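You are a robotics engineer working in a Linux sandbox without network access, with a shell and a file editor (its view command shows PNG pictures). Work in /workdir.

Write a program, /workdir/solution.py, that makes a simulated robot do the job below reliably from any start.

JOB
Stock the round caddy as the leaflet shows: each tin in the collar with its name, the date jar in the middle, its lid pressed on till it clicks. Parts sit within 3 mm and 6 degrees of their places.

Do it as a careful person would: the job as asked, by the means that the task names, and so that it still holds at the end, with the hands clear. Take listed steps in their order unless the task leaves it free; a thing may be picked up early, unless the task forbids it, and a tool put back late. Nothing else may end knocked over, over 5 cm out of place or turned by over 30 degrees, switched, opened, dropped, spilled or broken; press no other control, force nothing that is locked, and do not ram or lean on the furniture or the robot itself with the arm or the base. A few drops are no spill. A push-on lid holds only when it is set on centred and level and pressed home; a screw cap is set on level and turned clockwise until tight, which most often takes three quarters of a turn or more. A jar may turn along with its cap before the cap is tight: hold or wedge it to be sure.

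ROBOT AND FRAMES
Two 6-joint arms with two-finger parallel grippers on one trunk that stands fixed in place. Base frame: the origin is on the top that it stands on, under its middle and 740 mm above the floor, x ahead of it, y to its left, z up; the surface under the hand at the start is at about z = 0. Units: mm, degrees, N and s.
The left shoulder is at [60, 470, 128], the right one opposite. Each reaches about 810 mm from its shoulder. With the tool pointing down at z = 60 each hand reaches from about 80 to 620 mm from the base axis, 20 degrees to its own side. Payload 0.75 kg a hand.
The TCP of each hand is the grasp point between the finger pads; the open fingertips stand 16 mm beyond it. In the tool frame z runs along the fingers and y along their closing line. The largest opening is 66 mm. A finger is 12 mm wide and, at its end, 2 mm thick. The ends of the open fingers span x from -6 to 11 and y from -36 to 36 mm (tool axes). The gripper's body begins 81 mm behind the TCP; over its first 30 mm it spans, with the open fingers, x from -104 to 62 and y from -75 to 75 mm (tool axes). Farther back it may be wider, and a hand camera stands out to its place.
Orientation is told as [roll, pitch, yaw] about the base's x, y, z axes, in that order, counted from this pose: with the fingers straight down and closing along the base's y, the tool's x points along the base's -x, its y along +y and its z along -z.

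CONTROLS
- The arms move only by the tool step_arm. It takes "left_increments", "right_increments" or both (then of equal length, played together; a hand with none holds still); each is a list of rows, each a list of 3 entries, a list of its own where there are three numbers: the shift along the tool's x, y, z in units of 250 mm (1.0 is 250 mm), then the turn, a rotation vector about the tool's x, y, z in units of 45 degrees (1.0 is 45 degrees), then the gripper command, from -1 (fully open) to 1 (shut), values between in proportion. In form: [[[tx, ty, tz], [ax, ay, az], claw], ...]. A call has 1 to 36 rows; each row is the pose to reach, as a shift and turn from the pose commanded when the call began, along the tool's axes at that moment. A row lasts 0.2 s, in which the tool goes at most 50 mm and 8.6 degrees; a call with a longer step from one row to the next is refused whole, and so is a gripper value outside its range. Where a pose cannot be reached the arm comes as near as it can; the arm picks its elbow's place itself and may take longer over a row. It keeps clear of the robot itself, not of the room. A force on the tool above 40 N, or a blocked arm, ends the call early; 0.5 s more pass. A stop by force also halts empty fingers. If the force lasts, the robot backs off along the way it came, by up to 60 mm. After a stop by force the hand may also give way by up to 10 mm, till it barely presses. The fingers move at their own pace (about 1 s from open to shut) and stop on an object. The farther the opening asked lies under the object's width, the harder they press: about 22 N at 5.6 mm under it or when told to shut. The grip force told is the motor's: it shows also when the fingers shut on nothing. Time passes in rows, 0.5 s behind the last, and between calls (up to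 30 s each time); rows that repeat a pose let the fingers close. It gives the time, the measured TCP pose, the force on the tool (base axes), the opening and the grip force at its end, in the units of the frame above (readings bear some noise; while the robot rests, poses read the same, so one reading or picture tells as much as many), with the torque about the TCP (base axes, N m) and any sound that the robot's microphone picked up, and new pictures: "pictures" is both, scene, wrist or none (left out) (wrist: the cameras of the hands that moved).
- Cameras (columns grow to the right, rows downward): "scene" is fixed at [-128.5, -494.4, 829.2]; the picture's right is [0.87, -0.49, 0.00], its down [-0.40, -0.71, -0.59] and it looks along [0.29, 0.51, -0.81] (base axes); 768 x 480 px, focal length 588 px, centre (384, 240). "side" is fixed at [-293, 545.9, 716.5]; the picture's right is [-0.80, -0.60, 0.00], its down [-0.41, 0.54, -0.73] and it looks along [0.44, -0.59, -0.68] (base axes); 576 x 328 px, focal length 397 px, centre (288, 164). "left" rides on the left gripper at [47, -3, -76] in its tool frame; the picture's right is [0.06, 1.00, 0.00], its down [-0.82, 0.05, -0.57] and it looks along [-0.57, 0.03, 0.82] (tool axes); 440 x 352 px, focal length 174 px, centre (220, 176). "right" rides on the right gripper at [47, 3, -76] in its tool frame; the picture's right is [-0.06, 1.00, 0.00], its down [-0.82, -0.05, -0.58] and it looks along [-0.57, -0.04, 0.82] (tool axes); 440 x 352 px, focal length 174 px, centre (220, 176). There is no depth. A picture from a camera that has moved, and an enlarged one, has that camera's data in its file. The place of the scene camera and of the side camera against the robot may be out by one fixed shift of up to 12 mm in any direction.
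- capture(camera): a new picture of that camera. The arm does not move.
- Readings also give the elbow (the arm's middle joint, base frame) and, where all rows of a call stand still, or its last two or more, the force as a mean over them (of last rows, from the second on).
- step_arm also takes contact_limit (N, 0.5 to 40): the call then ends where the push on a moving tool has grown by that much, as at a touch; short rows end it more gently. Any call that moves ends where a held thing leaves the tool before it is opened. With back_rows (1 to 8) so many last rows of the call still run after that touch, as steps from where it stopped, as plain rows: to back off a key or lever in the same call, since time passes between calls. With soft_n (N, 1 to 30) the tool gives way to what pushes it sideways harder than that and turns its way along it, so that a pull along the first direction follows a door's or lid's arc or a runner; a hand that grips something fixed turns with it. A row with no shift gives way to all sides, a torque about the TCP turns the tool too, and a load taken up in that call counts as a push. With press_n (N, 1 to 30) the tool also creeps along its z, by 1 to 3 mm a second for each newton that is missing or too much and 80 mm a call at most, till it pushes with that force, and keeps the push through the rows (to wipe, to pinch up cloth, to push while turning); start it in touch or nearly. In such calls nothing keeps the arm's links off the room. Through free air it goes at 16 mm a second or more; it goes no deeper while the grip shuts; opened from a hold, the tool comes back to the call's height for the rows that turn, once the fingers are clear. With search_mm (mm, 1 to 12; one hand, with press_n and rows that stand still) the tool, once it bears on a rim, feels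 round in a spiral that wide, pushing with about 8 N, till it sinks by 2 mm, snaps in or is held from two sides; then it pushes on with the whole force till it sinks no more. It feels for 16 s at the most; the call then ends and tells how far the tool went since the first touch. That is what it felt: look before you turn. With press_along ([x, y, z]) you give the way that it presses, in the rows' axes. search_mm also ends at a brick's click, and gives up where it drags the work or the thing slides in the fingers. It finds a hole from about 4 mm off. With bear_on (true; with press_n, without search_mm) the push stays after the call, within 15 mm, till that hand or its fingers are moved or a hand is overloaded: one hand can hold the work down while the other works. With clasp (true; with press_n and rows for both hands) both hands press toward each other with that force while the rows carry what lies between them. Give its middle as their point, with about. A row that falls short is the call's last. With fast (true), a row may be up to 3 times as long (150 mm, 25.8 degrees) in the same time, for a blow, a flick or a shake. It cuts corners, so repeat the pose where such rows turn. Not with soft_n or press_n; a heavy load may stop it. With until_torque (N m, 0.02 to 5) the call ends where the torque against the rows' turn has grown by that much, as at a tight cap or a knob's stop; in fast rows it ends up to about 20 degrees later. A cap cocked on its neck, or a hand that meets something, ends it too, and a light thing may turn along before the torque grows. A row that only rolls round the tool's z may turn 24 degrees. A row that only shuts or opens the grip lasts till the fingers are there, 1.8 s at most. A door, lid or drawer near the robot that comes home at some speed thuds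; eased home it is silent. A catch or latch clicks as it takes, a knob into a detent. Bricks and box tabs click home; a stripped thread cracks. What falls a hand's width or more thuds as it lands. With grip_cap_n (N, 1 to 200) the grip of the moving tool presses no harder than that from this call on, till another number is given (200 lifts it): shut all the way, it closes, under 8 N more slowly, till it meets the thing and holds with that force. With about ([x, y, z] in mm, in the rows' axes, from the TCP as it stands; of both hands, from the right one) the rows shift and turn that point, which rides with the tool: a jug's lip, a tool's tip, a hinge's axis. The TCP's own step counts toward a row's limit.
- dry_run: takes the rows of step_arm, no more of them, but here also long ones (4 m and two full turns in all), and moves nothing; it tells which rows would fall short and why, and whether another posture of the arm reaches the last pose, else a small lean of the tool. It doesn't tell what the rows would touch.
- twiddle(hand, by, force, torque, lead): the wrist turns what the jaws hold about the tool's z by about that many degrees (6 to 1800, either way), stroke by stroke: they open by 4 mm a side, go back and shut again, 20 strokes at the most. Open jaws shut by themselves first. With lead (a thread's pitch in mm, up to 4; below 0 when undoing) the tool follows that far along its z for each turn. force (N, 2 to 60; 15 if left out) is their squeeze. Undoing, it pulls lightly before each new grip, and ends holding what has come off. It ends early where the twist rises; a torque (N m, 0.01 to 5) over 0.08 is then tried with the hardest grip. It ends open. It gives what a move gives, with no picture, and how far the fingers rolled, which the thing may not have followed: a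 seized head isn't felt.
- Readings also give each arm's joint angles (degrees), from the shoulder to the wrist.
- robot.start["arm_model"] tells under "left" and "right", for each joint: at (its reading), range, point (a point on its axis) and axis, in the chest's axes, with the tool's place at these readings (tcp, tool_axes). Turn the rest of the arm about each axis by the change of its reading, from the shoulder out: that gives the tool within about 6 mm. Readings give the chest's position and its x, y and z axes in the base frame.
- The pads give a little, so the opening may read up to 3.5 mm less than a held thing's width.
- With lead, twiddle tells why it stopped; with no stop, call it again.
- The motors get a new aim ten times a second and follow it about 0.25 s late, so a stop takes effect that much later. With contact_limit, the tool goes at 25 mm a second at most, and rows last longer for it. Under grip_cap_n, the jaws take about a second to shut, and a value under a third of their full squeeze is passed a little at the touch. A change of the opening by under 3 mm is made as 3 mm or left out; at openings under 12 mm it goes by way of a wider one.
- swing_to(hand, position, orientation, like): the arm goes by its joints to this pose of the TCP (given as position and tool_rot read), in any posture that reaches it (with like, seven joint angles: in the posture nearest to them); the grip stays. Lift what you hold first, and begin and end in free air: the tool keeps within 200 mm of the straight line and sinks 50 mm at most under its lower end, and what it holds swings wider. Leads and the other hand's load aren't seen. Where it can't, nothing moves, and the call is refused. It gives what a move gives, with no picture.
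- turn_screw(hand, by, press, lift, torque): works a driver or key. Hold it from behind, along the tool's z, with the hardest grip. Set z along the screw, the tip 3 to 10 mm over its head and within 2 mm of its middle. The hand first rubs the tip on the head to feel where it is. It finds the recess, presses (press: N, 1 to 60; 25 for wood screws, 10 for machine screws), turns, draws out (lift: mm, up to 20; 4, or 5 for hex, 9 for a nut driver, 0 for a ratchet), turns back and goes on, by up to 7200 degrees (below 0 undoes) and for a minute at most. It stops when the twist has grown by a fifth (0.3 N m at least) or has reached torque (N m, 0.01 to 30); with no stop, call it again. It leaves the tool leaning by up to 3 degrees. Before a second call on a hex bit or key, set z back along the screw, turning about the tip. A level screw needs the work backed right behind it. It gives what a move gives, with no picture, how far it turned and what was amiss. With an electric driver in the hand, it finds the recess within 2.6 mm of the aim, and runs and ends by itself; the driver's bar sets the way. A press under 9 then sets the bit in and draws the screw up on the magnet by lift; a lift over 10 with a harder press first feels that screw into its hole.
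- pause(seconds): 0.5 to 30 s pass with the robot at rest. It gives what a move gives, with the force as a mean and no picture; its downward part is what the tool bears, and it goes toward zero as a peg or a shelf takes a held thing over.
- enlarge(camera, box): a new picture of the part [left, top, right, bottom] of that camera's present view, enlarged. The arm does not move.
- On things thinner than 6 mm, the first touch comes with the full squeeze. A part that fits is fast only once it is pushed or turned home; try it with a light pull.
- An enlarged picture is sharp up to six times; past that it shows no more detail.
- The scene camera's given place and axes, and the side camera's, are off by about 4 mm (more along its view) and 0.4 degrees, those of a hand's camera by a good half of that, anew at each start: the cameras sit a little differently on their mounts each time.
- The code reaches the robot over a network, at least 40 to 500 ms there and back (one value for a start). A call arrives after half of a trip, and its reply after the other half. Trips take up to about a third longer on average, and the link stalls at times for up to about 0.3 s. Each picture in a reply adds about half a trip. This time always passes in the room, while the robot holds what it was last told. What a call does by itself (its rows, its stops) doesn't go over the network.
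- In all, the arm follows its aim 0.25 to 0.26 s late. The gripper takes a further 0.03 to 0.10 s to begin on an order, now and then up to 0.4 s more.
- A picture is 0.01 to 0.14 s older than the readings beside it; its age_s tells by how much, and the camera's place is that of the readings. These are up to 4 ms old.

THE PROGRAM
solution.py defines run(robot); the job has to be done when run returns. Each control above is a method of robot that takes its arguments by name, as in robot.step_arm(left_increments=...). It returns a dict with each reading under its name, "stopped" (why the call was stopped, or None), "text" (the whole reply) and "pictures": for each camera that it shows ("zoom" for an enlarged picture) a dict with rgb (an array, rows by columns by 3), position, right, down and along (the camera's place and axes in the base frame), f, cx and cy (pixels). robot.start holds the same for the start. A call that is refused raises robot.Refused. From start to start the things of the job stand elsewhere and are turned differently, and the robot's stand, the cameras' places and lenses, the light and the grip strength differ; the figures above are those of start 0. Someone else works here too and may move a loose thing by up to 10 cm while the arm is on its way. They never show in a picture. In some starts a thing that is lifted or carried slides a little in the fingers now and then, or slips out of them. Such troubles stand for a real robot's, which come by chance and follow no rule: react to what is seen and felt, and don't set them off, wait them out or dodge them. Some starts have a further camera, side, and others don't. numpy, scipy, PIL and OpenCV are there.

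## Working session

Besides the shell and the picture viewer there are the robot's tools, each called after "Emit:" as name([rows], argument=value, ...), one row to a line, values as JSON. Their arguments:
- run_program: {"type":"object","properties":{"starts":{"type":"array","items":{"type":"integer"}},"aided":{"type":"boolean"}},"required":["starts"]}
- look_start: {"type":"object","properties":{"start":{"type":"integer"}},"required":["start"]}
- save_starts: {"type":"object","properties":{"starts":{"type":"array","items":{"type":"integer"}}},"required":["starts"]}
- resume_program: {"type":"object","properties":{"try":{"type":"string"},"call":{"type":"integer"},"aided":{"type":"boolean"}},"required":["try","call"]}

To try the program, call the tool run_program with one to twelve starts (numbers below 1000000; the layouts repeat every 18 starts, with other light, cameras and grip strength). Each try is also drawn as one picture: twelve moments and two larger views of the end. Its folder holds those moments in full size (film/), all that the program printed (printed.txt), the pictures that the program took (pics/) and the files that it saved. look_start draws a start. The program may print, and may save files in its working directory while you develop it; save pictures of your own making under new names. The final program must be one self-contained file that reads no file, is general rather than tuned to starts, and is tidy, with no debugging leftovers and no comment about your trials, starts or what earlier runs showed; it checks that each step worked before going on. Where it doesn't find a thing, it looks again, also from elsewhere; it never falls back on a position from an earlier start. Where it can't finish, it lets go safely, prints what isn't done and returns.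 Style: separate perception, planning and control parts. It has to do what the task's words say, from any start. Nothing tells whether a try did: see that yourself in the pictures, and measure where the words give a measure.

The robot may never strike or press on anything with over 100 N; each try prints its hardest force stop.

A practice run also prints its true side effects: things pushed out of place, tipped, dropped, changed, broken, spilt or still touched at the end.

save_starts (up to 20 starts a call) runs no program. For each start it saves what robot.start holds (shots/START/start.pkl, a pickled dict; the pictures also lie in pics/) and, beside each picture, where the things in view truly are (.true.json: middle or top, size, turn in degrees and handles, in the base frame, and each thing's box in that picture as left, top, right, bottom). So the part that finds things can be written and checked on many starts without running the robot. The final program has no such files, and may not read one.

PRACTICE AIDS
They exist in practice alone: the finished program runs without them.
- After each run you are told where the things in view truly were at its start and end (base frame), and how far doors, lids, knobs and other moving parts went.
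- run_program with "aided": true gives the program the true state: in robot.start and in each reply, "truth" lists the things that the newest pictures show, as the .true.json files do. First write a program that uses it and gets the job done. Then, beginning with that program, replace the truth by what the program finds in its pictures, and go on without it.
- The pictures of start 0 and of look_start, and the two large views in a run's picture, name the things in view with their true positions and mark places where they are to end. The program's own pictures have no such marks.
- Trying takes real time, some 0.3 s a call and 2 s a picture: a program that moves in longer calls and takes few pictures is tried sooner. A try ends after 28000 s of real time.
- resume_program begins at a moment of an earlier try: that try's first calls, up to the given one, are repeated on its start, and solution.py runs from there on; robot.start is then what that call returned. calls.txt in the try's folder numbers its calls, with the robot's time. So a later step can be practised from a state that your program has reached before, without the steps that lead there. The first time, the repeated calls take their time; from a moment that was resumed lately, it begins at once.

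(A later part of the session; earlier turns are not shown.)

```bash
cd /workdir; cat src/30_kin.py src/34_plan.py
```

```text
# ======================================================================================
# Planning: the arms' kinematics and their calibration
# ======================================================================================

def told_pose(reply, side):
    turn = Rotation.from_euler("xyz", reply[side + "_tool_rot"], degrees=True).as_matrix()
    return Pose(turn @ TOOL_DOWN, reply[side + "_position"])


class Chain:
    """One arm: waist, shoulder, elbow and a wrist whose three axes meet."""

    def __init__(self, start, side):
        model = start["arm_model"][side]
        points, joints = np.array(model["point"], float), [0, 1, 3, 4, 5, 6]
        self.shoulder = np.array(start["chest position"], float) + points[1]
        self.upper, self.fore = norm(points[3] - points[1]), norm(points[5] - points[3])
        self.hand = norm(np.array(model["tcp"]) - points[5])
        out = np.cross(model["axis"][1], UP)
        self.crook = np.arctan2((points[3] - points[1]) @ out, (points[3] - points[1])[2]) - model["at"][1] * DEG
        self.low, self.high = np.array(model["range"], float)[joints].T * DEG

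    def forward(self, q):
        waist = rot_z(q[0])
        fore = waist @ rot_y(q[1] + q[2])
        tool = fore @ rot_z(q[3]) @ rot_y(q[4]) @ rot_z(q[5])
        elbow = self.shoulder + self.upper * waist @ rot_y(q[1] + self.crook)[:, 2]
        return Pose(tool, elbow + self.fore * fore[:, 2] + self.hand * tool[:, 2])

    def stretch(self, pose):
        """The wrist's distance from the shoulder as a share of the straight arm."""
        return norm(pose.p - self.hand * pose.axis - self.shoulder) / (self.upper + self.fore)

    def inverse(self, pose):
        """Joint angles with the elbow up; a pose that is too far gives the straight arm."""
        wrist = pose.p - self.hand * pose.axis - self.shoulder
        bend = np.arccos(np.clip((wrist @ wrist - self.upper ** 2 - self.fore ** 2)
                                 / (2 * self.upper * self.fore), -1, 1))
        waist = np.arctan2(wrist[1], wrist[0])
        upper = (np.arctan2(np.hypot(wrist[0], wrist[1]), wrist[2])
                 - np.arctan2(self.fore * np.sin(bend), self.upper + self.fore * np.cos(bend)))
        m = (rot_z(waist) @ rot_y(upper + bend)).T @ pose.R
        return np.array([waist, upper - self.crook, bend + self.crook, np.arctan2(m[1, 2], m[0, 2]),
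                         np.arccos(np.clip(m[2, 2], -1, 1)), np.arctan2(m[2, 1], -m[2, 0])])

    def jacobian(self, q):
        """Turn and shift of the tool for each joint."""
        pose = self.forward(q)
        return np.array([self.forward(q + d).minus(pose) for d in 1e-5 * np.eye(6)]).T / 1e-5

    def levers(self, q):
        """How hard gravity bears on each joint, as a share of the most it can."""
        fore = np.sin(q[1] + q[2])
        tool = -self.forward(q).axis @ heading(q[0])
        return np.array([0, 0.55 * np.sin(q[1] + self.crook) + 0.45 * fore - 0.1 * tool,
                         fore - 0.25 * tool, 0, -tool, 0])


@dataclass
class Shot:
    side: str
    q: np.ndarray
    opening: float
    picture: dict


class Calibration:
    """A Kalman filter for each arm's joint offsets and camera mount, and for the caddy's place.

    Every fit of the caddy in a hand's picture tells where that camera truly is.
    """
    ARM_SPREAD = np.r_[np.array([0.7, 1, 1, 3.5, 3.5, 3.5]) * DEG, [0.25 * DEG] * 3, [2.0] * 3]
    CADDY = slice(24, 27)

    def __init__(self, chains, mounts):
        self.chains, self.mounts = chains, mounts
        self.casts = {side: np.zeros(3) for side in chains}
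        self.slots = {side: slice(12 * k, 12 * k + 12) for k, side in enumerate(chains)}
        self.state = np.zeros(27)
        self.covariance = np.diag(np.r_[self.ARM_SPREAD, self.ARM_SPREAD, 1, 1, 1] ** 2)

    def offsets(self, side):
        return self.state[self.slots[side]][:6]

    def mount(self, side, state=None):
        own = (self.state if state is None else state)[self.slots[side]]
        return self.mounts[side].turned(rot_vec(own[6:9])).shifted(own[9:])

    def camera(self, side, q, state=None):
        offsets = (self.state if state is None else state)[self.slots[side]][:6]
        return self.chains[side].forward(q + offsets) @ self.mount(side, state)

    def view(self, shot, from_tool=False):
        """The shot at its calibrated place, in the base's or the tool's frame, with the fingers masked."""
        tool = self.chains[shot.side].forward(shot.q + self.offsets(shot.side))
        frame = tool.inverse() if from_tool else Pose()
        view = View(shot.picture, frame @ self.camera(shot.side, shot.q), self.casts[shot.side])
        for side in (-1, 1):
            view.cover((frame @ tool).to_world(finger_points(side, shot.opening)))
        return view

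    def caddy(self, state=None):
        x, y, yaw = (self.state if state is None else state)[self.CADDY]
        return Pose(rot_z(yaw), (x, y, 0))

    def reset_caddy(self, pose):
        self.state[self.CADDY] = pose.p[0], pose.p[1], pose.yaw
        self.covariance[self.CADDY, :] = self.covariance[:, self.CADDY] = 0
        self.loosen_caddy(25, 8 * DEG)

    def turn_caddy(self, angle):
        self.state[self.CADDY] += 0, 0, angle

    def loosen_caddy(self, shift, turn):
        self.covariance[self.CADDY, self.CADDY] += np.diag([shift, shift, turn]) ** 2

    def update(self, misfit, noise):
        state, nudges = self.state.copy(), 1e-5 * np.eye(len(self.state))
        for _ in range(3):
            error = misfit(state)
            slopes = np.array([misfit(state + nudge) - error for nudge in nudges]).T / 1e-5
            gain = self.covariance @ slopes.T @ np.linalg.inv(slopes @ self.covariance @ slopes.T + noise)
            state = self.state - gain @ (error + slopes @ (self.state - state))
        self.state, self.covariance = state, self.covariance - gain @ slopes @ self.covariance

    def learn(self, shot, camera, fit):
        """Takes in a fit of the caddy that was made with the camera believed at 'camera'."""
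        seen = camera.inverse() @ fit.pose
        self.update(lambda state: (self.camera(shot.side, shot.q, state) @ seen).minus(self.caddy(state)),
                    3 * fit.covariance + np.diag(spread(0.15, 0.15, 0.5, 0.5) ** 2))

    def learn_fingers(self, shots):
        """Takes in where one hand's shots show the middle between its fingers."""
        side, mount = shots[0].side, self.mount(shots[0].side)
        fit = refine([View(shot.picture, mount) for shot in shots], FingerGap(shots[0].opening), Pose(),
                     np.r_[[1 * DEG] * 3, 2, 3, 2], (5, 3, 2, 1.2, 0.8))
        if fit.support > 0.5:
            seen = mount.to_local(fit.pose.p)
            self.update(lambda state: self.mount(side, state).to_world(seen)[1:2], np.eye(1) * 0.25 ** 2)


def arm_frame(chain, pose):
    """A tool pose as its arm sees it: bearing, radius, height, lean (two numbers) and spin."""
    offset = pose.p - chain.shoulder
    bearing = np.arctan2(offset[1], offset[0])
    turn = rot_z(-bearing) @ pose.R
    lean = swing(-UP, turn[:, 2])
    spin = TOOL_DOWN @ lean.T @ turn
    return np.r_[bearing, np.hypot(offset[0], offset[1]), pose.p[2], vec_of(lean)[:2],
                 np.arctan2(spin[1, 0], spin[0, 0])]


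def from_arm_frame(chain, values):
    bearing, radius, height, lean_x, lean_y, spin = values
    return Pose(rot_z(bearing) @ rot_vec([lean_x, lean_y, 0]) @ TOOL_DOWN @ rot_z(spin),
                chain.shoulder * [1, 1, 0] + radius * heading(bearing) + height * UP)


# ======================================================================================
# Planning: clearance, grasps and routes
# ======================================================================================

FARTHEST = 0.972  # of the straight arm; beyond it the joints' friction reads as a large force
LOOK_BACK, NEAR_BACK = 75.0, 34.0
IMPOSSIBLE = 1000.0


class Room:
    """What is known to stand where."""

    def __init__(self, chains, calibration):
        self.calibration = calibration
        self.bare_spots = np.zeros((0, 3))
        self.parts = {}      # name: pose
        self.seated = set()  # names of the parts that are in their places
        # The pole and the arms' feet, with the berth that the robot gives them; the leaflet joins them once found.
        self.fixed = [Cylinder(Pose(), 48.0, 0, 110), Cylinder(Pose(p=(-25, 0, 0)), 45.0, 0, 400)]
        for chain in chains.values():
            foot = Pose(p=chain.shoulder * [1, 1, 0])
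            self.fixed += [Cylinder(foot, radius, 0, high) for radius, high in ((114, 36), (104, 95), (95, 250))]

    @property
    def caddy(self):
        return self.calibration.caddy()

    def seat(self, name, caddy=None):
        """Where the part belongs."""
        return Pose(p=(caddy or self.caddy).to_world(SEATS[name].p))

    def mark_seated(self, name):
        self.seated.add(name)
        self.parts.pop(name, None)

    def other_parts(self, *but):
        """The solids of all parts but these."""
        return [solid for name in LEAFLET_ORDER if name not in but and (name in self.seated or name in self.parts)
                for solid in SHAPES[name].solids(self.seat(name) if name in self.seated else self.parts[name])]

    def solids(self, but=None):
        """All that stands in the way, except for one part."""
        caddy = [Cylinder(self.caddy, PLATE_RADIUS, 0, PLATE_TOP), Cylinder(self.caddy, COLLAR_RING + 29, 0, COLLAR_TOP)]
        return self.fixed + caddy + self.other_parts(but)


def clearances(solids, poses, body, floor=0.0):
    """For each pose, how far the body's points stay from the solids and the floor."""
    points = np.array([pose.to_world(body) for pose in poses], np.float32)
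    gaps = points[..., 2].min(1) - floor
    origins = np.array([pose.p for pose in poses])
    for solid in solids:
        near = solid.distance(origins) < 190
        if near.any():
            gaps[near] = np.minimum(gaps[near], solid.distance(points[near]).min(1))
    return gaps


def within_reach(chain, pose, farthest=FARTHEST):
    """The pose, leaned outward if the arm is too short or the wrist cannot bend enough."""
    across = unit(np.cross(pose.p - chain.shoulder, UP))
    for lean in range(61):
        leaned = pose.turned(rot_vec(across * lean * DEG))
        if chain.stretch(leaned) <= farthest and chain.inverse(leaned)[4] < chain.high[4] - 6 * DEG:
            break
    return leaned


def nearest_side(chains, point):
    return min(chains, key=lambda side: norm(chains[side].shoulder - point))


def posture_cost(chain, pose, beyond):
    """How awkward a pose is for an arm that also has to reach the pose beyond it."""
    q, spare = chain.inverse(pose), FARTHEST - max(chain.stretch(pose), chain.stretch(beyond))
    if spare < 0 or q[4] < 22 * DEG or abs(q[3]) > 75 * DEG or min(*(q - chain.low), *(chain.high - q)) < 9 * DEG:
        return IMPOSSIBLE
    return 35 * max(chain.stretch(pose) - 0.91, 0) + 500 * max(0.008 - spare, 0) + 0.3 * q[5] ** 2 + 0.5 * q[3] ** 2


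def gap_cost(gaps):
    return np.where(gaps > -1, np.maximum(9 - gaps, 0) ** 2 / 8, IMPOSSIBLE)


def grasp_on(shape, tilt, back):
    """The tool's pose in the part's frame, tilted about the fingers' closing line and drawn back."""
    height = shape.height / 2 + (shape.grip_height - shape.height / 2) * np.clip(1.6 * np.cos(tilt), -1, 1)
    return backed(Pose(rot_y(tilt) @ TOOL_DOWN, height * UP), back)


def grasps(shape, part, target):
    """The (cost, grasp) pairs under which the tool points downward at both poses, cheapest first."""
    leans = np.array([part.lean, target.lean]) / DEG
    most = round(shape.most_tilt / DEG)
    options = [(((abs(tilt) - leans[1]) / 16) ** 2 + (tilt > 0) + back / 3, grasp_on(shape, tilt * DEG, back))
               for tilt in range(-most, most + 1, 10) if np.abs(abs(tilt) - leans).max() <= 56
               for back in ((5, 12) if part.lean > FALLEN else (0,))]
    return sorted(options, key=lambda option: option[0])


def rests(shape, spot):
    """Ways to leave a part on a spot: upright, or on its side."""
    return [Pose(p=spot)] + [shape.resting(axis, spot, 0) for axis in around(6)]


def backed(pose, distance):
    return pose.shifted(-distance * pose.axis)


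def tool_for(tool, hold, target):
    """The tool's pose, turned as little as may be, that has the held part at the target."""
    part = tool @ hold
    return tool.turned(swing(part.axis, target.axis), about=part.p).shifted(target.p - part.p)


def squared(hold):
    """A part's pose in the tool's frame, once the pads have centred it and turned it parallel to them."""
    level = np.array([1.0, 0.0, 1.0])
    return Pose(swing(hold.axis, hold.axis * level) @ hold.R, hold.p * level)


def open_for(shape):
    return min(shape.grip_width + 20, FULL_OPENING)


def loosened(shape):
    return shape.grip_width + 6


@dataclass
class Move:
    """One arm takes a part to a target, which is its seat or a spot to leave it for another grasp."""
    cost: float
    side: str = ""
    tool: Pose = None  # at the grasp
    hold: Pose = None  # the part in the tool's frame
    target: Pose = None
    final: bool = False


class Planner:
    """Chooses the arm, the grasp and the hand's turn for a part."""
    DETOUR = 5.0  # the cost of setting a part down and taking it anew

    def __init__(self, chains, room):
        self.chains, self.room = chains, room
        self.shunned = []  # tool poses that have not worked out

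    def best_spin(self, chain, solids, part, grasp, opening, way_out):
        """The cheapest (cost, tool pose) of this grasp spun about the part, with the hand's way out."""
        poses = [Pose(part.R @ rot_z(spin * DEG), part.p) @ grasp for spin in np.arange(0, 360, 7.5)]
        costs = np.array([posture_cost(chain, pose, way_out(pose, 1)) for pose in poses])
        able = np.nonzero(costs < IMPOSSIBLE)[0]
        if len(able):
            path = [way_out(poses[k], share) for k in able for share in (0, 0.33, 0.67, 1)]
            costs[able] += gap_cost(clearances(solids, path, hand_points(opening)).reshape(-1, 4).min(1))
        for failed in self.shunned:
            if norm(failed.p - poses[0].p) < 25:
                costs[able] += [4.0 * (norm(poses[k].minus(failed)[:3]) < 18 * DEG) for k in able]
        return costs.min(), poses[costs.argmin()]

    def best_pick(self, chain, solids, shape, part, grasp):
        return self.best_spin(chain, solids, part, grasp, open_for(shape),
                              lambda pose, share: backed(pose, 40 * share))

    def best_put(self, chain, solids, shape, target, grasp):
        return self.best_spin(chain, solids, target, grasp, loosened(shape),
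                              lambda pose, share: pose.shifted(42 * share * UP))

    def best_move(self, solids, shape, part, target):
        best = Move(IMPOSSIBLE)
        for side, chain in self.chains.items():
            if max(norm((pose.p - chain.shoulder)[:2]) for pose in (part, target)) > 720:
                continue
            for cost, grasp in grasps(shape, part, target):
                if cost < best.cost:
                    pick_cost, tool = self.best_pick(chain, solids, shape, part, grasp)
                    if cost + pick_cost < best.cost:
                        cost += pick_cost + self.best_put(chain, solids, shape, target, grasp)[0]
                        best = min(best, Move(cost, side, tool, grasp.inverse(), target), key=lambda move: move.cost)
        return best

    def plan_move(self, name):
        """Straight to the seat if that goes well, else by way of a bare spot; a fallen part is stood up there."""
        shape, part, seat = SHAPES[name], self.room.parts[name], self.room.seat(name)
        solids, fallen = self.room.solids(but=name), part.lean > FALLEN
        best = self.best_move(solids, shape, part, seat)
        best.cost, best.final = best.cost + 30 * fallen, True
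        ends = [(self.chains[nearest_side(self.chains, end.p)], end.p) for end in (part, seat)]
        for spot in self.bare_spots(solids, ends) if best.cost > self.DETOUR + 1 else ():
            for rest in rests(shape, spot)[:None if fallen else 1]:
                move = self.best_move(solids, shape, part, rest)
                if move.cost + self.DETOUR < best.cost:
                    onward = self.best_move(solids, shape, rest, Pose(p=spot) if rest.lean > FALLEN else seat).cost
                    move.cost += self.DETOUR + (self.DETOUR + min(onward, 100) if rest.lean > FALLEN else onward)
                    best = min(best, move, key=lambda option: option.cost)
        if best.cost >= IMPOSSIBLE:
            raise Trouble(f"there is no way to take the {name}")
        return best

    def plan_rest(self, chain, tool, shape, hold):
        """Where and how to leave a held part that cannot go to its seat as it is held."""
        solids = self.room.solids()
        options = [(self.best_put(chain, solids, shape, rest, hold.inverse())[0] + 50 * (rest.lean > FALLEN), rest)
                   for spot in self.bare_spots(solids, [(chain, tool.p)]) for rest in rests(shape, spot)]
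        cost, rest = min(options, key=lambda option: option[0], default=(IMPOSSIBLE, None))
        if cost >= IMPOSSIBLE:
            raise Trouble("there is no bare spot within reach")
        return rest

    def bare_spots(self, solids, ends):
        """Roomy spots that lie near each of these (arm, place) pairs."""
        spots = self.room.bare_spots
        room = nearest(solids, spots + 15 * UP)
        costs = 6 * np.maximum(85 - room, 0) + np.where(room < 42, np.inf, 0)
        for chain, place in ends:
            costs += 3 * np.maximum(np.linalg.norm((spots - chain.shoulder)[:, :2], axis=1) - 480, 0)
            costs += 0.3 * np.linalg.norm(spots - place, axis=1)
        chosen = []
        while len(chosen) < 3 and np.isfinite(costs).any():
            chosen.append(spots[costs.argmin()])
            costs[np.linalg.norm(spots - chosen[-1], axis=1) < 70] = np.inf
        return chosen


def low_course(chain, solids, start, goal, step=12.0):
    """Level points from start to goal that go round high things, so that a carried part stays near the table."""
    xs, ys = np.arange(0, 720, step), np.arange(-660, 660, step)
    cells = np.stack([*np.meshgrid(xs, ys), np.zeros((len(ys), len(xs)))], -1)
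    away = np.linalg.norm((cells - chain.shoulder)[..., :2], axis=2)
    costs = 1 + 0.05 * np.maximum(np.maximum(away - 560, 190 - away), 0)
    for height in range(45, 200, 15):
        costs += 1.5 * (nearest(solids, cells + height * UP) < 52)
    index, costs = np.arange(costs.size).reshape(costs.shape), costs.ravel()
    inner = index[2:-2, 2:-2].ravel()
    links = [(np.hypot(dx, dy) * (costs[inner] + costs[inner + dy * len(xs) + dx]), inner, inner + dy * len(xs) + dx)
             for dx in range(-2, 3) for dy in range(-2, 3) if np.gcd(dx, dy) == 1]
    weights, tails, heads = map(np.concatenate, zip(*links))
    first, last = (np.linalg.norm((cells - end)[..., :2], axis=2).argmin() for end in (start, goal))
    before = dijkstra(sparse.csr_matrix((weights, (tails, heads)), (costs.size,) * 2), False, last, True)[1]
    track = [before[first]]
    while track[-1] >= 0 and track[-1] != last:
        track.append(before[track[-1]])
    points = np.vstack([start, cells.reshape(-1, 3)[track[:-1]], goal]) * [1, 1, 0]
    points[1:-1] = (points[:-2] + points[1:-1] + points[2:]) / 3
    return points


def stepped(chain, start, goal, course, step_mm):
    """Values in the arm's frame from start to goal at even steps, along the level course if one is given."""
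    ends = np.array([arm_frame(chain, start), arm_frame(chain, goal)])
    line = np.linspace(*ends, 2 if course is None else len(course))
    if course is not None:
        line[:, :2] = [arm_frame(chain, Pose(TOOL_DOWN, point))[:2] for point in course]
    change = np.abs(np.diff(line, axis=0))
    way = np.r_[0, np.cumsum(np.hypot(change[:, 0] * np.maximum(line[1:, 1], line[:-1, 1]), change[:, 1]) + 1e-6)]
    line[:, 2:] = ends[0, 2:] + np.outer(way / way[-1], ends[1, 2:] - ends[0, 2:])
    turn = np.abs(ends[1] - ends[0])
    count = int(max(way[-1] / step_mm, (norm(turn[3:5]) + change[:, 0].sum() + turn[5]) / (7 * DEG))) + 1
    return np.stack([np.interp(np.linspace(0, way[-1], count + 1), way, column) for column in line.T], 1)


def raised(chain, solids, line, body, margin):
    """The line at the heights that keep the body clear, without short dips; and how many steps are not clear."""
    rises, heights, faults = np.arange(0, 200, 6.0), [], 0
    for values in line:
        poses = [within_reach(chain, from_arm_frame(chain, values).shifted(rise * UP)) for rise in rises]
        gaps = clearances(solids, poses, body, BOARD_TOP)
        heights.append(values[2] + rises[(gaps >= min(margin, gaps.max() - 3)).argmax()])
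        faults += gaps.max() < margin
    heights = ndimage.grey_closing(ndimage.maximum_filter1d(heights, 3), 5, mode="nearest")
    return np.c_[line[:, :2], heights, line[:, 3:]], faults


def plan_route(chain, solids, start, goal, body, loaded, margin=15.0, step_mm=24.0):
    """Poses from start to goal: straight up, across no higher than need be, and straight down."""
    courses = [None] + ([low_course(chain, solids, start.p, goal.p)] if loaded else [])
    lines = [raised(chain, solids, stepped(chain, start, goal, course, step_mm), body, margin) for course in courses]
    line = min(lines, key=lambda option: (option[1], ((option[0][:, 2] / 60) ** 4).sum()))[0]
    stops = [arm_frame(chain, start), *line, arm_frame(chain, goal)]
    path = []
    for a, b in zip(stops, stops[1:]):
        path += list(np.linspace(a, b, int(abs(b[2] - a[2]) / (0.7 * step_mm)) + 2)[1:])
    path[-1:] = [path[-1] + share * (path[-2] - path[-1]) for share in (0.4, 0.12, 0)]
    return [within_reach(chain, from_arm_frame(chain, values)) for values in path]
```

```bash
cd /workdir; cat src/40_arm.py src/50_rig.py src/52_scout.py
```

```text
# ======================================================================================
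# Control: moving a soft arm
# ======================================================================================

class Lag:
    """Learns by how much each joint stays off its command: a sag, and friction against its motion."""
    SCATTER = np.array([0.05, 0.12, 0.15, 0.12, 0.1, 0.12]) * DEG

    def __init__(self):
        # For each joint: sag, sag per gravity lever, friction, friction per gravity lever.
        self.terms = np.array([[0, 0, 0.16, 0], [0, 1.2, 0.5, 0.8], [0, 0, 0.4, 0],
                               [0, 0, 0.08, 0], [0, 0, 0.2, 0], [0, 0, 0.14, 0]]) * DEG
        doubt = np.array([[0.1, 0, 0.04, 0], [0.5, 0.6, 0.3, 0.3], [0.3, 0.3, 0.12, 0.05],
                          [0.15, 0, 0.05, 0], [0.2, 0.2, 0.06, 0.03], [0.15, 0, 0.05, 0]]) * DEG
        self.covariance = np.array([np.diag(row ** 2) for row in doubt])

    @staticmethod
    def factors(levers, ways):
        return np.stack([np.ones(6), levers, -ways, -ways * np.abs(levers)], 1)

    def expected(self, levers, ways):
        return (self.terms * self.factors(levers, ways)).sum(1)

    def learn(self, levers, ways, lag, joints, travel):
        drift = 0.3 + 1.0 * min(travel, 1.0)
        for j in np.nonzero(joints)[0]:
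            row, covariance = self.factors(levers, ways)[j], self.covariance[j]
            covariance += np.diag([1, 0, 0.1, 0]) ** 2 * (drift * self.SCATTER[j]) ** 2
            gain = covariance @ row / (row @ covariance @ row + self.SCATTER[j] ** 2)
            self.terms[j] += gain * np.clip(lag[j] - row @ self.terms[j], -1.2 * DEG, 1.2 * DEG)
            covariance -= np.outer(gain, row @ covariance)


class Arm:
    """Drives one arm to true poses: joint offsets, sag and friction are made up for in the commands."""
    ROW_MM, ROW_TURN, MAX_ROWS = 46.0, 8.0 * DEG, 36
    HELD_UP_MM = 16.0

    def __init__(self, robot, side, chain, calibration):
        self.robot, self.side, self.chain, self.calibration = robot, side, chain, calibration
        self.lag = Lag()
        self.claw = -1.0
        self.sounds = []
        self.take_in(robot.start)
        self.command = told_pose(robot.start, side)

    def take_in(self, reply):
        self.reply = reply
        self.q = self.chain.inverse(told_pose(reply, self.side))
        self.opening = float(reply[self.side + "_gripper_width"])
        if reply.get("heard"):
            self.sounds.append(str(reply["heard"]))

    @property
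    def pose(self):
        return self.chain.forward(self.q + self.calibration.offsets(self.side))

    def joints_for(self, pose):
        return self.chain.inverse(pose) - self.calibration.offsets(self.side)

    def aim(self, q, ways):
        """The command under which the joints come to q when they move these ways (0: at rest)."""
        return q - self.lag.expected(self.chain.levers(q), ways)

    def swing_to(self, pose):
        """Goes to a pose by the robot's own absolute move, which also makes the command known again."""
        command = self.chain.forward(self.aim(self.joints_for(pose), np.zeros(6)))
        angles = Rotation.from_matrix(command.R @ TOOL_DOWN).as_euler("xyz", degrees=True)
        self.command = command
        self.call(self.robot.swing_to, hand=self.side, position=command.p.tolist(), orientation=angles.tolist())

    def play(self, commands, **options):
        """Plays commanded poses, one row each."""
        for first in range(0, len(commands), self.MAX_ROWS):
            batch = commands[first:first + self.MAX_ROWS]
            steps = [self.command.inverse() @ pose for pose in batch]
            rows = [[(s.p / 250).tolist(), (vec_of(s.R) / (45 * DEG)).tolist(), self.claw] for s in steps]
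            self.command = batch[-1]
            self.call(self.robot.step_arm, **{self.side + "_increments": rows}, **options)

    def call(self, control, **arguments):
        """Calls on the robot; a call that is refused, stopped or falls short is a trouble."""
        try:
            self.take_in(control(**arguments))
            fault = self.reply["stopped"] or "out of reach" * ("out of reach" in self.reply["text"])
        except self.robot.Refused as refusal:
            fault = f"refused: {refusal}"
        if fault:
            self.command = told_pose(self.reply, self.side)
            raise Trouble(f"the {self.side} arm did not finish its move ({fault})")

    def send(self, aims):
        """Plays joint commands, one row each unless they lie too far apart."""
        commands = [self.command]
        for aim in aims:
            last = commands[-1]
            step = self.chain.forward(aim).minus(last)
            count = int(max(norm(step[:3]) / self.ROW_TURN, norm(step[3:]) / self.ROW_MM)) + 1
            commands += [last.turned(rot_vec(step[:3] * k / count)).shifted(step[3:] * k / count)
                         for k in range(1, count + 1)]
        self.play(commands[1:])

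    def follow(self, path, free=True):
        """Moves through true poses, a row each, and comes to rest with no friction bearing on the joints."""
        joints = [self.q] + [self.joints_for(pose) for pose in path]
        moving = np.abs(np.array(joints) - self.q).max(0) > 0.03 * DEG
        ways, turned_at, aims = np.zeros(6), self.q.copy(), []
        for before, q in zip(joints, joints[1:]):
            ahead = moving * np.where(np.abs(q - before) > 1e-5, np.sign(q - before), ways)
            turned_at = np.where(ahead != ways, before, turned_at)
            ways = ahead
            if not aims:
                aims.append(self.aim(before, 0.9 * ways))
            aims.append(self.aim(q, ways))
        goal, driven = joints[-1], aims[-1]
        self.send(aims + [driven] * 3 + [self.aim(goal, 0 * ways)])
        if free:
            if norm((path[-1].p - self.pose.p) * [1, 1, 0.6]) > self.HELD_UP_MM:
                raise Trouble(f"something holds the {self.side} arm up")
            moved = (ways != 0) & (ways * (self.q - turned_at) > 0.08 * DEG)
            self.lag.learn(self.chain.levers(self.q), ways, self.q - driven, moved, np.abs(goal - joints[0]).max())

    def move_straight(self, goal, step_mm=8.0, free=True):
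        start = self.pose
        step = goal.minus(start)
        count = int(max(norm(step[3:]) / step_mm, norm(step[:3]) / (min(0.5 * step_mm, 6) * DEG))) + 1
        self.follow([start.turned(rot_vec(step[:3] * k / count)).shifted(step[3:] * k / count)
                     for k in range(1, count + 1)], free)

    def reach(self, goal, step_mm=8.0, within_mm=1.2):
        """Moves straight through free air, and again till the readings show the goal."""
        for _ in range(4):
            miss = goal.minus(self.pose)
            if norm(miss * [40, 40, 10, 1, 1, 0.5]) < within_mm:
                break
            self.move_straight(goal, step_mm)

    def relax(self):
        """Takes off whatever push the hand exerts, and leaves it where it is."""
        self.send([self.aim(self.q, np.zeros(6))] * 2)

    def press(self, most_n=33.0, step_mm=3.0):
        """Pushes straight down, harder step by step, till something snaps home."""
        for _ in range(24):
            if self.heard_snap or norm(self.reply[self.side + "_force"]) > most_n:
                break
            self.play([self.command.shifted(-step_mm * UP)] * 2)

    @property
    def heard_snap(self):
        return any(word in sound for sound in self.sounds for word in ("snap", "click"))

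    def set_opening(self, opening):
        claw = float(np.clip(1 - 2 * opening / FULL_OPENING, -1, 1))
        if claw != self.claw:
            self.claw = claw
            self.play([self.command] * 3)

    def shoot(self):
        """A picture from the hand's camera, with the readings that go with it."""
        self.play([self.command], pictures="wrist")
        return Shot(self.side, self.q, self.opening, self.reply["pictures"][self.side])

SIDES = {"left": -1, "right": 1}  # the way each arm's bearing counts toward the middle
PARKED = (-15, 230, 215)
NEAREST_RADIUS = 175


@dataclass
class Load:
    """A part in the fingers."""
    name: str
    move: Move
    taken: Pose  # the part in the tool's frame, as it was taken
    hold: Pose   # and as it was last seen
    troubles: int = 0

    @property
    def shape(self):
        return SHAPES[self.name]


class Rig:
    """Both arms, of which one works at a time while the other one is parked."""

    def __init__(self, robot):
        self.robot, start = robot, robot.start
        self.chains = {side: Chain(start, side) for side in SIDES}
        mounts = {side: told_pose(start, side).inverse() @ camera_pose(start["pictures"][side]) for side in SIDES}
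        self.calibration = Calibration(self.chains, mounts)
        self.arms = {side: Arm(robot, side, self.chains[side], self.calibration) for side in SIDES}
        self.room = Room(self.chains, self.calibration)
        self.arm = None
        self.load = None

    def station(self, bearing, radius, height, lean_x=0, lean_y=0, spin=0, extra_spin=0):
        """A pose for the working hand from its inward bearing, radius, height, lean and spin (degrees).

        It is drawn in toward the shoulder as far as it takes to be clear of things.
        """
        chain, turns = self.arm.chain, np.array([lean_x, lean_y, spin + extra_spin]) * DEG
        poses = [within_reach(chain, from_arm_frame(chain, [SIDES[self.arm.side] * bearing * DEG, out, height, *turns]))
                 for out in np.linspace(radius, NEAREST_RADIUS, 16)]
        gaps = clearances(self.room.solids(), poses, hand_points(FULL_OPENING))
        return poses[(gaps >= min(20, gaps.max() - 3)).argmax()]

    def bearing_of(self, point):
        """Inward bearing (degrees) and radius of a point, from the working arm's shoulder."""
        bearing, radius = arm_frame(self.arm.chain, Pose(TOOL_DOWN, point))[:2]
        return SIDES[self.arm.side] * bearing / DEG, radius

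    def travel(self, goal):
        arm, load, body = self.arm, self.load, hand_points(self.arm.opening)
        body = np.vstack([body, load.hold.to_world(load.shape.skin) if load else body[body[:, 2] > 0] + [0, 0, 9]])
        arm.follow(plan_route(arm.chain, self.room.solids(), arm.pose, goal, body, bool(load)))

    def rise(self, height, step_mm=6.0, free=True):
        self.arm.move_straight(within_reach(self.arm.chain, self.arm.pose.shifted(height * UP)), step_mm, free)

    def use(self, side):
        """Turns to the arm of this side, once the other one is out of its way."""
        if self.arm and self.arm.side != side:
            self.park()
        self.arm = self.arms[side]
        return self.arm

    def park(self):
        self.travel(self.station(*PARKED))

    def park_both(self):
        for self.arm in self.arms.values():
            self.arm.swing_to(self.arm.pose.shifted(10 * UP))
            self.park()

    def note_released(self, pose):
        self.room.parts[self.load.name], self.load = pose, None

    def get_clear(self):
        """Frees the hand from where a move has failed, and notes whether its load is gone."""
        arm = self.arm
        if self.load and abs(arm.opening + 1.5 - self.load.shape.grip_width) > 6:
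            self.note_released(arm.pose @ self.load.hold)
        if self.load:
            self.load.troubles += 1
        elif arm.opening > 10:
            arm.set_opening(max(arm.opening + 6, FULL_OPENING * (1 - arm.claw) / 2))
        clear = arm.pose.shifted(20 * UP) if self.load else backed(arm.pose, 40)
        with suppress(Trouble):
            arm.move_straight(within_reach(arm.chain, clear), free=False)
        arm.swing_to(within_reach(arm.chain, arm.pose.shifted(8 * UP), 0.95))
        if not self.load:
            arm.set_opening(FULL_OPENING)


# ======================================================================================
# Control: looking
# ======================================================================================

# Inward bearing (degrees), radius, height and lean of the hand for looking the table over.
SURVEY = [(bearing, radius, 215, 0, 8) for bearing, radius in
          ((62, 420), (40, 440), (15, 400), (12, 290), (45, 300), (76, 290), (78, 175), (38, 175), (-4, 175))]
TABLE_HALF = (360, 600)


class Scout:
    """Takes the pictures that perception needs, and keeps the room's model up to date."""

    def __init__(self, rig):
        self.rig, self.room, self.calibration = rig, rig.room, rig.calibration
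        self.searches = Counter()
        self.extra_spins = itertools.cycle((0, 35, -35))
        self.extra_spin = next(self.extra_spins)

    def change_viewpoints(self):
        self.extra_spin = next(self.extra_spins)

    def look_from(self, stations):
        shots = []
        for values in stations:
            self.rig.travel(self.rig.station(*values, extra_spin=self.extra_spin))
            shots.append(self.rig.arm.shoot())
        return shots

    def views(self, shots):
        return [self.calibration.view(shot) for shot in shots]

    def sides(self):
        """Turns to both arms, beginning with the working one."""
        for side in sorted(SIDES, key=lambda side: side != self.rig.arm.side):
            yield self.rig.use(side)

    # ---- the caddy ----

    def sights_of_table(self):
        """Views of the table, from the fixed cameras first, each with how far (degrees) it may be turned."""
        robot = self.rig.robot
        names = [name for name in ("scene", "side") if name in robot.start["pictures"]]
        yield from ((View(robot.start["pictures"][name]), 0) for name in names)
        yield from ((View(robot.capture(camera=name)["pictures"][name]), 0) for name in names)
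        for _ in self.sides():
            yield from ((self.views(self.look_from([station]))[0], 5) for station in SURVEY[:3])

    def locate_caddy(self):
        for view, doubt_deg in self.sights_of_table():
            fit = find_caddy(view, doubt_deg)
            if fit:
                return self.calibration.reset_caddy(fit.pose)
        raise Trouble("the caddy is nowhere to be seen")

    def caddy_stations(self):
        (bearing, away), aside = self.rig.bearing_of(self.room.caddy.p), 6 * SIDES[self.rig.arm.side]
        return [(bearing, min(away - 70, 500), 190), (bearing - aside, min(away - 30, 515), 170, 0, 0, -50),
                (bearing + aside, min(away - 30, 515), 170, 0, 0, 50), (bearing, min(away - 90, 560), 165, 0, -20),
                (bearing, min(away - 10, 470), 180, 12, 12)]

    def calibrate(self):
        """Looks at the caddy from several postures, which tells where the hand truly is."""
        shots, fits = [], 0
        for station in 2 * self.caddy_stations():
            shots += self.look_from([station])
            view = self.calibration.view(shots[-1])
            doubts = (16, 0, (-3, 0, 3)) if fits else (40, 5, range(-9, 10, 3))
            fit = track_caddy(view, CaddyShape(), self.room.caddy, *doubts)
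            if fit:
                self.calibration.learn(shots[-1], view.pose, fit)
                fits += 1
            if len(shots) >= 5 and fits >= 4:
                return shots
        raise Trouble(f"the {self.rig.arm.side} hand's camera does not make out the caddy")

    def face_caddy(self, views):
        """Settles by the red dot which collar is which."""
        turns = [round(wrap(pose.yaw - self.room.caddy.yaw) / (45 * DEG)) % 8
                 for pose in (face_red_dot(view, self.room.caddy) for view in views) if pose]
        if turns:
            self.calibration.turn_caddy(np.bincount(turns).argmax() * 45 * DEG)
        return bool(turns)

    def check_caddy(self, shot, hiders):
        """The caddy's pose as this shot from close by shows it."""
        view, shape = self.calibration.view(shot), CaddyShape(self.room.seated)
        start = scan([view], shape, [self.room.caddy], level_grid(6, 1.0), 1.0, hiders)[0][1]
        fit = refine([view], shape, start, spread(0.4, 0.6, 3, 1.5), (2.5, 2, 1.5, 1.2, 1), hiders)
        if fit.support < 0.45 or fit.count < 30:
            raise Trouble("the caddy is not where it was")
        self.calibration.loosen_caddy(0.7, 0.2 * DEG)
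        self.calibration.learn(shot, view.pose, fit)
        return self.calibration.camera(shot.side, shot.q) @ view.pose.inverse() @ fit.pose

    def follow_caddy(self):
        """Looks whether the caddy has been moved, and where to."""
        for station in self.caddy_stations():
            shot, = self.look_from([station])
            view = self.calibration.view(shot)
            fit = track_caddy(view, CaddyShape(self.room.seated), self.room.caddy, 110, 0, range(-21, 22, 3))
            if fit:
                if norm(fit.pose.minus(self.room.caddy) * [0, 0, COLLAR_RING, 1, 1, 0]) > 5:
                    self.calibration.reset_caddy(fit.pose)
                    self.calibration.learn(shot, view.pose, fit)
                    self.face_caddy(self.views(self.look_from(self.caddy_stations())))
                return
        raise Trouble("the caddy is nowhere to be seen")

    # ---- the table as a whole ----

    def get_bearings(self):
        """Finds the caddy, the leaflet, the parts and the bare spots, and calibrates both arms on the way."""
        self.locate_caddy()
        room, shots = self.room, []
        for _ in self.sides():
            shots += self.calibrate() + self.look_from(SURVEY)
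            self.calibration.learn_fingers(shots[-len(SURVEY):])
        views = self.views(shots)
        if not self.face_caddy(views):
            raise Trouble("the caddy's red dot is nowhere to be seen")
        room.fixed += filter(None, [find_leaflet(views, room.caddy)])
        room.bare_spots = bare_table(views, room.fixed)
        for side in SIDES:
            own = [view for view, shot in zip(views, shots) if shot.side == side]
            self.calibration.casts[side] = colour_cast(own, room.bare_spots)
        self.note_parts(self.views(shots), WORK_CENTRE, TABLE_HALF)

    # ---- the parts ----

    def note_parts(self, views, centre, half, lost=None):
        """Takes down where the views show loose parts; the lost one may have fallen over, or onto the caddy."""
        room = self.room
        loose = [name for name in LEAFLET_ORDER if name not in room.seated]
        caddy = Cylinder(room.caddy, PLATE_RADIUS, 0, 130)
        sightings = sight_standing(views, centre, half, loose, room.fixed + [caddy], room.parts)
        if lost:
            sightings += filter(None, [self.sight_seated(lost, views, room.seat(lost), LEAST_AGREEMENT[SHAPES[lost]])])
        found = name_parts(sightings, loose, room.parts)
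        if lost and not (lost in found and found[lost].is_surely(lost)):
            others = [solid for name in found if name != lost for solid in SHAPES[name].solids(found[name].pose)]
            sightings += sight_fallen(views, lost, centre, half, room.caddy, room.fixed + room.other_parts() + others)
            found = name_parts(sightings, loose, room.parts)
        room.parts.update({name: stood_up(part.shape, part.pose) for name, part in found.items()})

    def stations_round(self, place):
        bearing, radius = self.rig.bearing_of(place)
        aside = 85 / max(radius, 200) / DEG
        return [(np.clip(bearing + turn, -25, 95), np.clip(radius + out, NEAREST_RADIUS, 500), 205, 0, 8)
                for turn, out in ((0, 20), (-aside, -50), (0, -130), (aside, -50))]

    def search(self, name):
        """Looks for a part round where it was last, and over the whole table if that keeps failing."""
        last, views = self.room.parts.pop(name, None), []
        self.searches[name] += 1
        if last and self.searches[name] % 3:
            self.rig.use(nearest_side(self.rig.chains, last.p))
            views += self.views(self.look_from(self.stations_round(last.p)))
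            self.note_parts(views, last.p, (200, 200), name)
        if name not in self.room.parts:
            for _ in self.sides():
                views += self.views(self.look_from(SURVEY))
            self.note_parts(views, WORK_CENTRE, TABLE_HALF, name)
        if name not in self.room.parts:
            raise Trouble(f"the {name} is nowhere to be seen")

    def confirm(self, name, doubt_mm):
        """Sees to it that a loose part is still where it was noted, and takes its place down more exactly."""
        shape, pose, views = SHAPES[name], self.room.parts[name], self.views([self.rig.arm.shoot()])
        poses, lean_deg = ([pose, turned_over(shape, pose)], 3.0) if pose.lean > FALLEN else ([pose], 1.0)
        found = sight(views, shape, poses, doubt_mm, self.room.other_parts(name), lean_deg)
        if found is None or found.mismatch(name) > WORST_MISMATCH:
            raise Trouble(f"the {name} is not where it was")
        self.room.parts[name] = stood_up(shape, found.pose)

    def check_hold(self, shot):
        load = self.rig.load
        found = find_in_hand(self.calibration.view(shot, from_tool=True), load.shape,
                             [load.taken, load.hold], -UP @ self.rig.arm.pose.R)
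        if found.agreement < 0.28 or shot.opening < load.shape.grip_width - 12:
            raise Trouble(f"the {load.name} does not sit between the fingers")
        load.hold = found.pose

    def sight_seated(self, name, views, seat, least=0.33):
        found = sight(views, SHAPES[name], [seat], 5, self.room.other_parts(name, JAR if name == LID else name), least=least)
        return found if found and found.mismatch(name) < WORST_MISMATCH + 0.5 else None

    def check_seated(self, name):
        """Sees to it that a part that has just been let go sits in its seat."""
        shape, shot = SHAPES[name], self.rig.arm.shoot()
        seat = self.room.seat(name, self.check_caddy(shot, shape.solids(self.room.seat(name))))
        found = self.sight_seated(name, self.views([shot]), seat)
        if not (found and sits_at(shape, found.pose, seat)):
            raise Trouble(f"the {name} is not seen in its place")

    def inspect(self):
        """Looks the stocked caddy over, closely where need be, and searches for what is missing from its seat."""
        room = self.room
        self.follow_caddy()
        views = self.views(self.look_from(self.caddy_stations()))
        for name in [name for name in LEAFLET_ORDER if name != JAR and name in room.seated]:
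            if not self.sight_seated(name, views, room.seat(name)):
                views += self.views(self.look_from(self.stations_round(room.seat(name).p)))
            if not self.sight_seated(name, views, room.seat(name)):
                room.seated.remove(name)
                room.parts[name] = room.seat(name)
                self.search(name)
```

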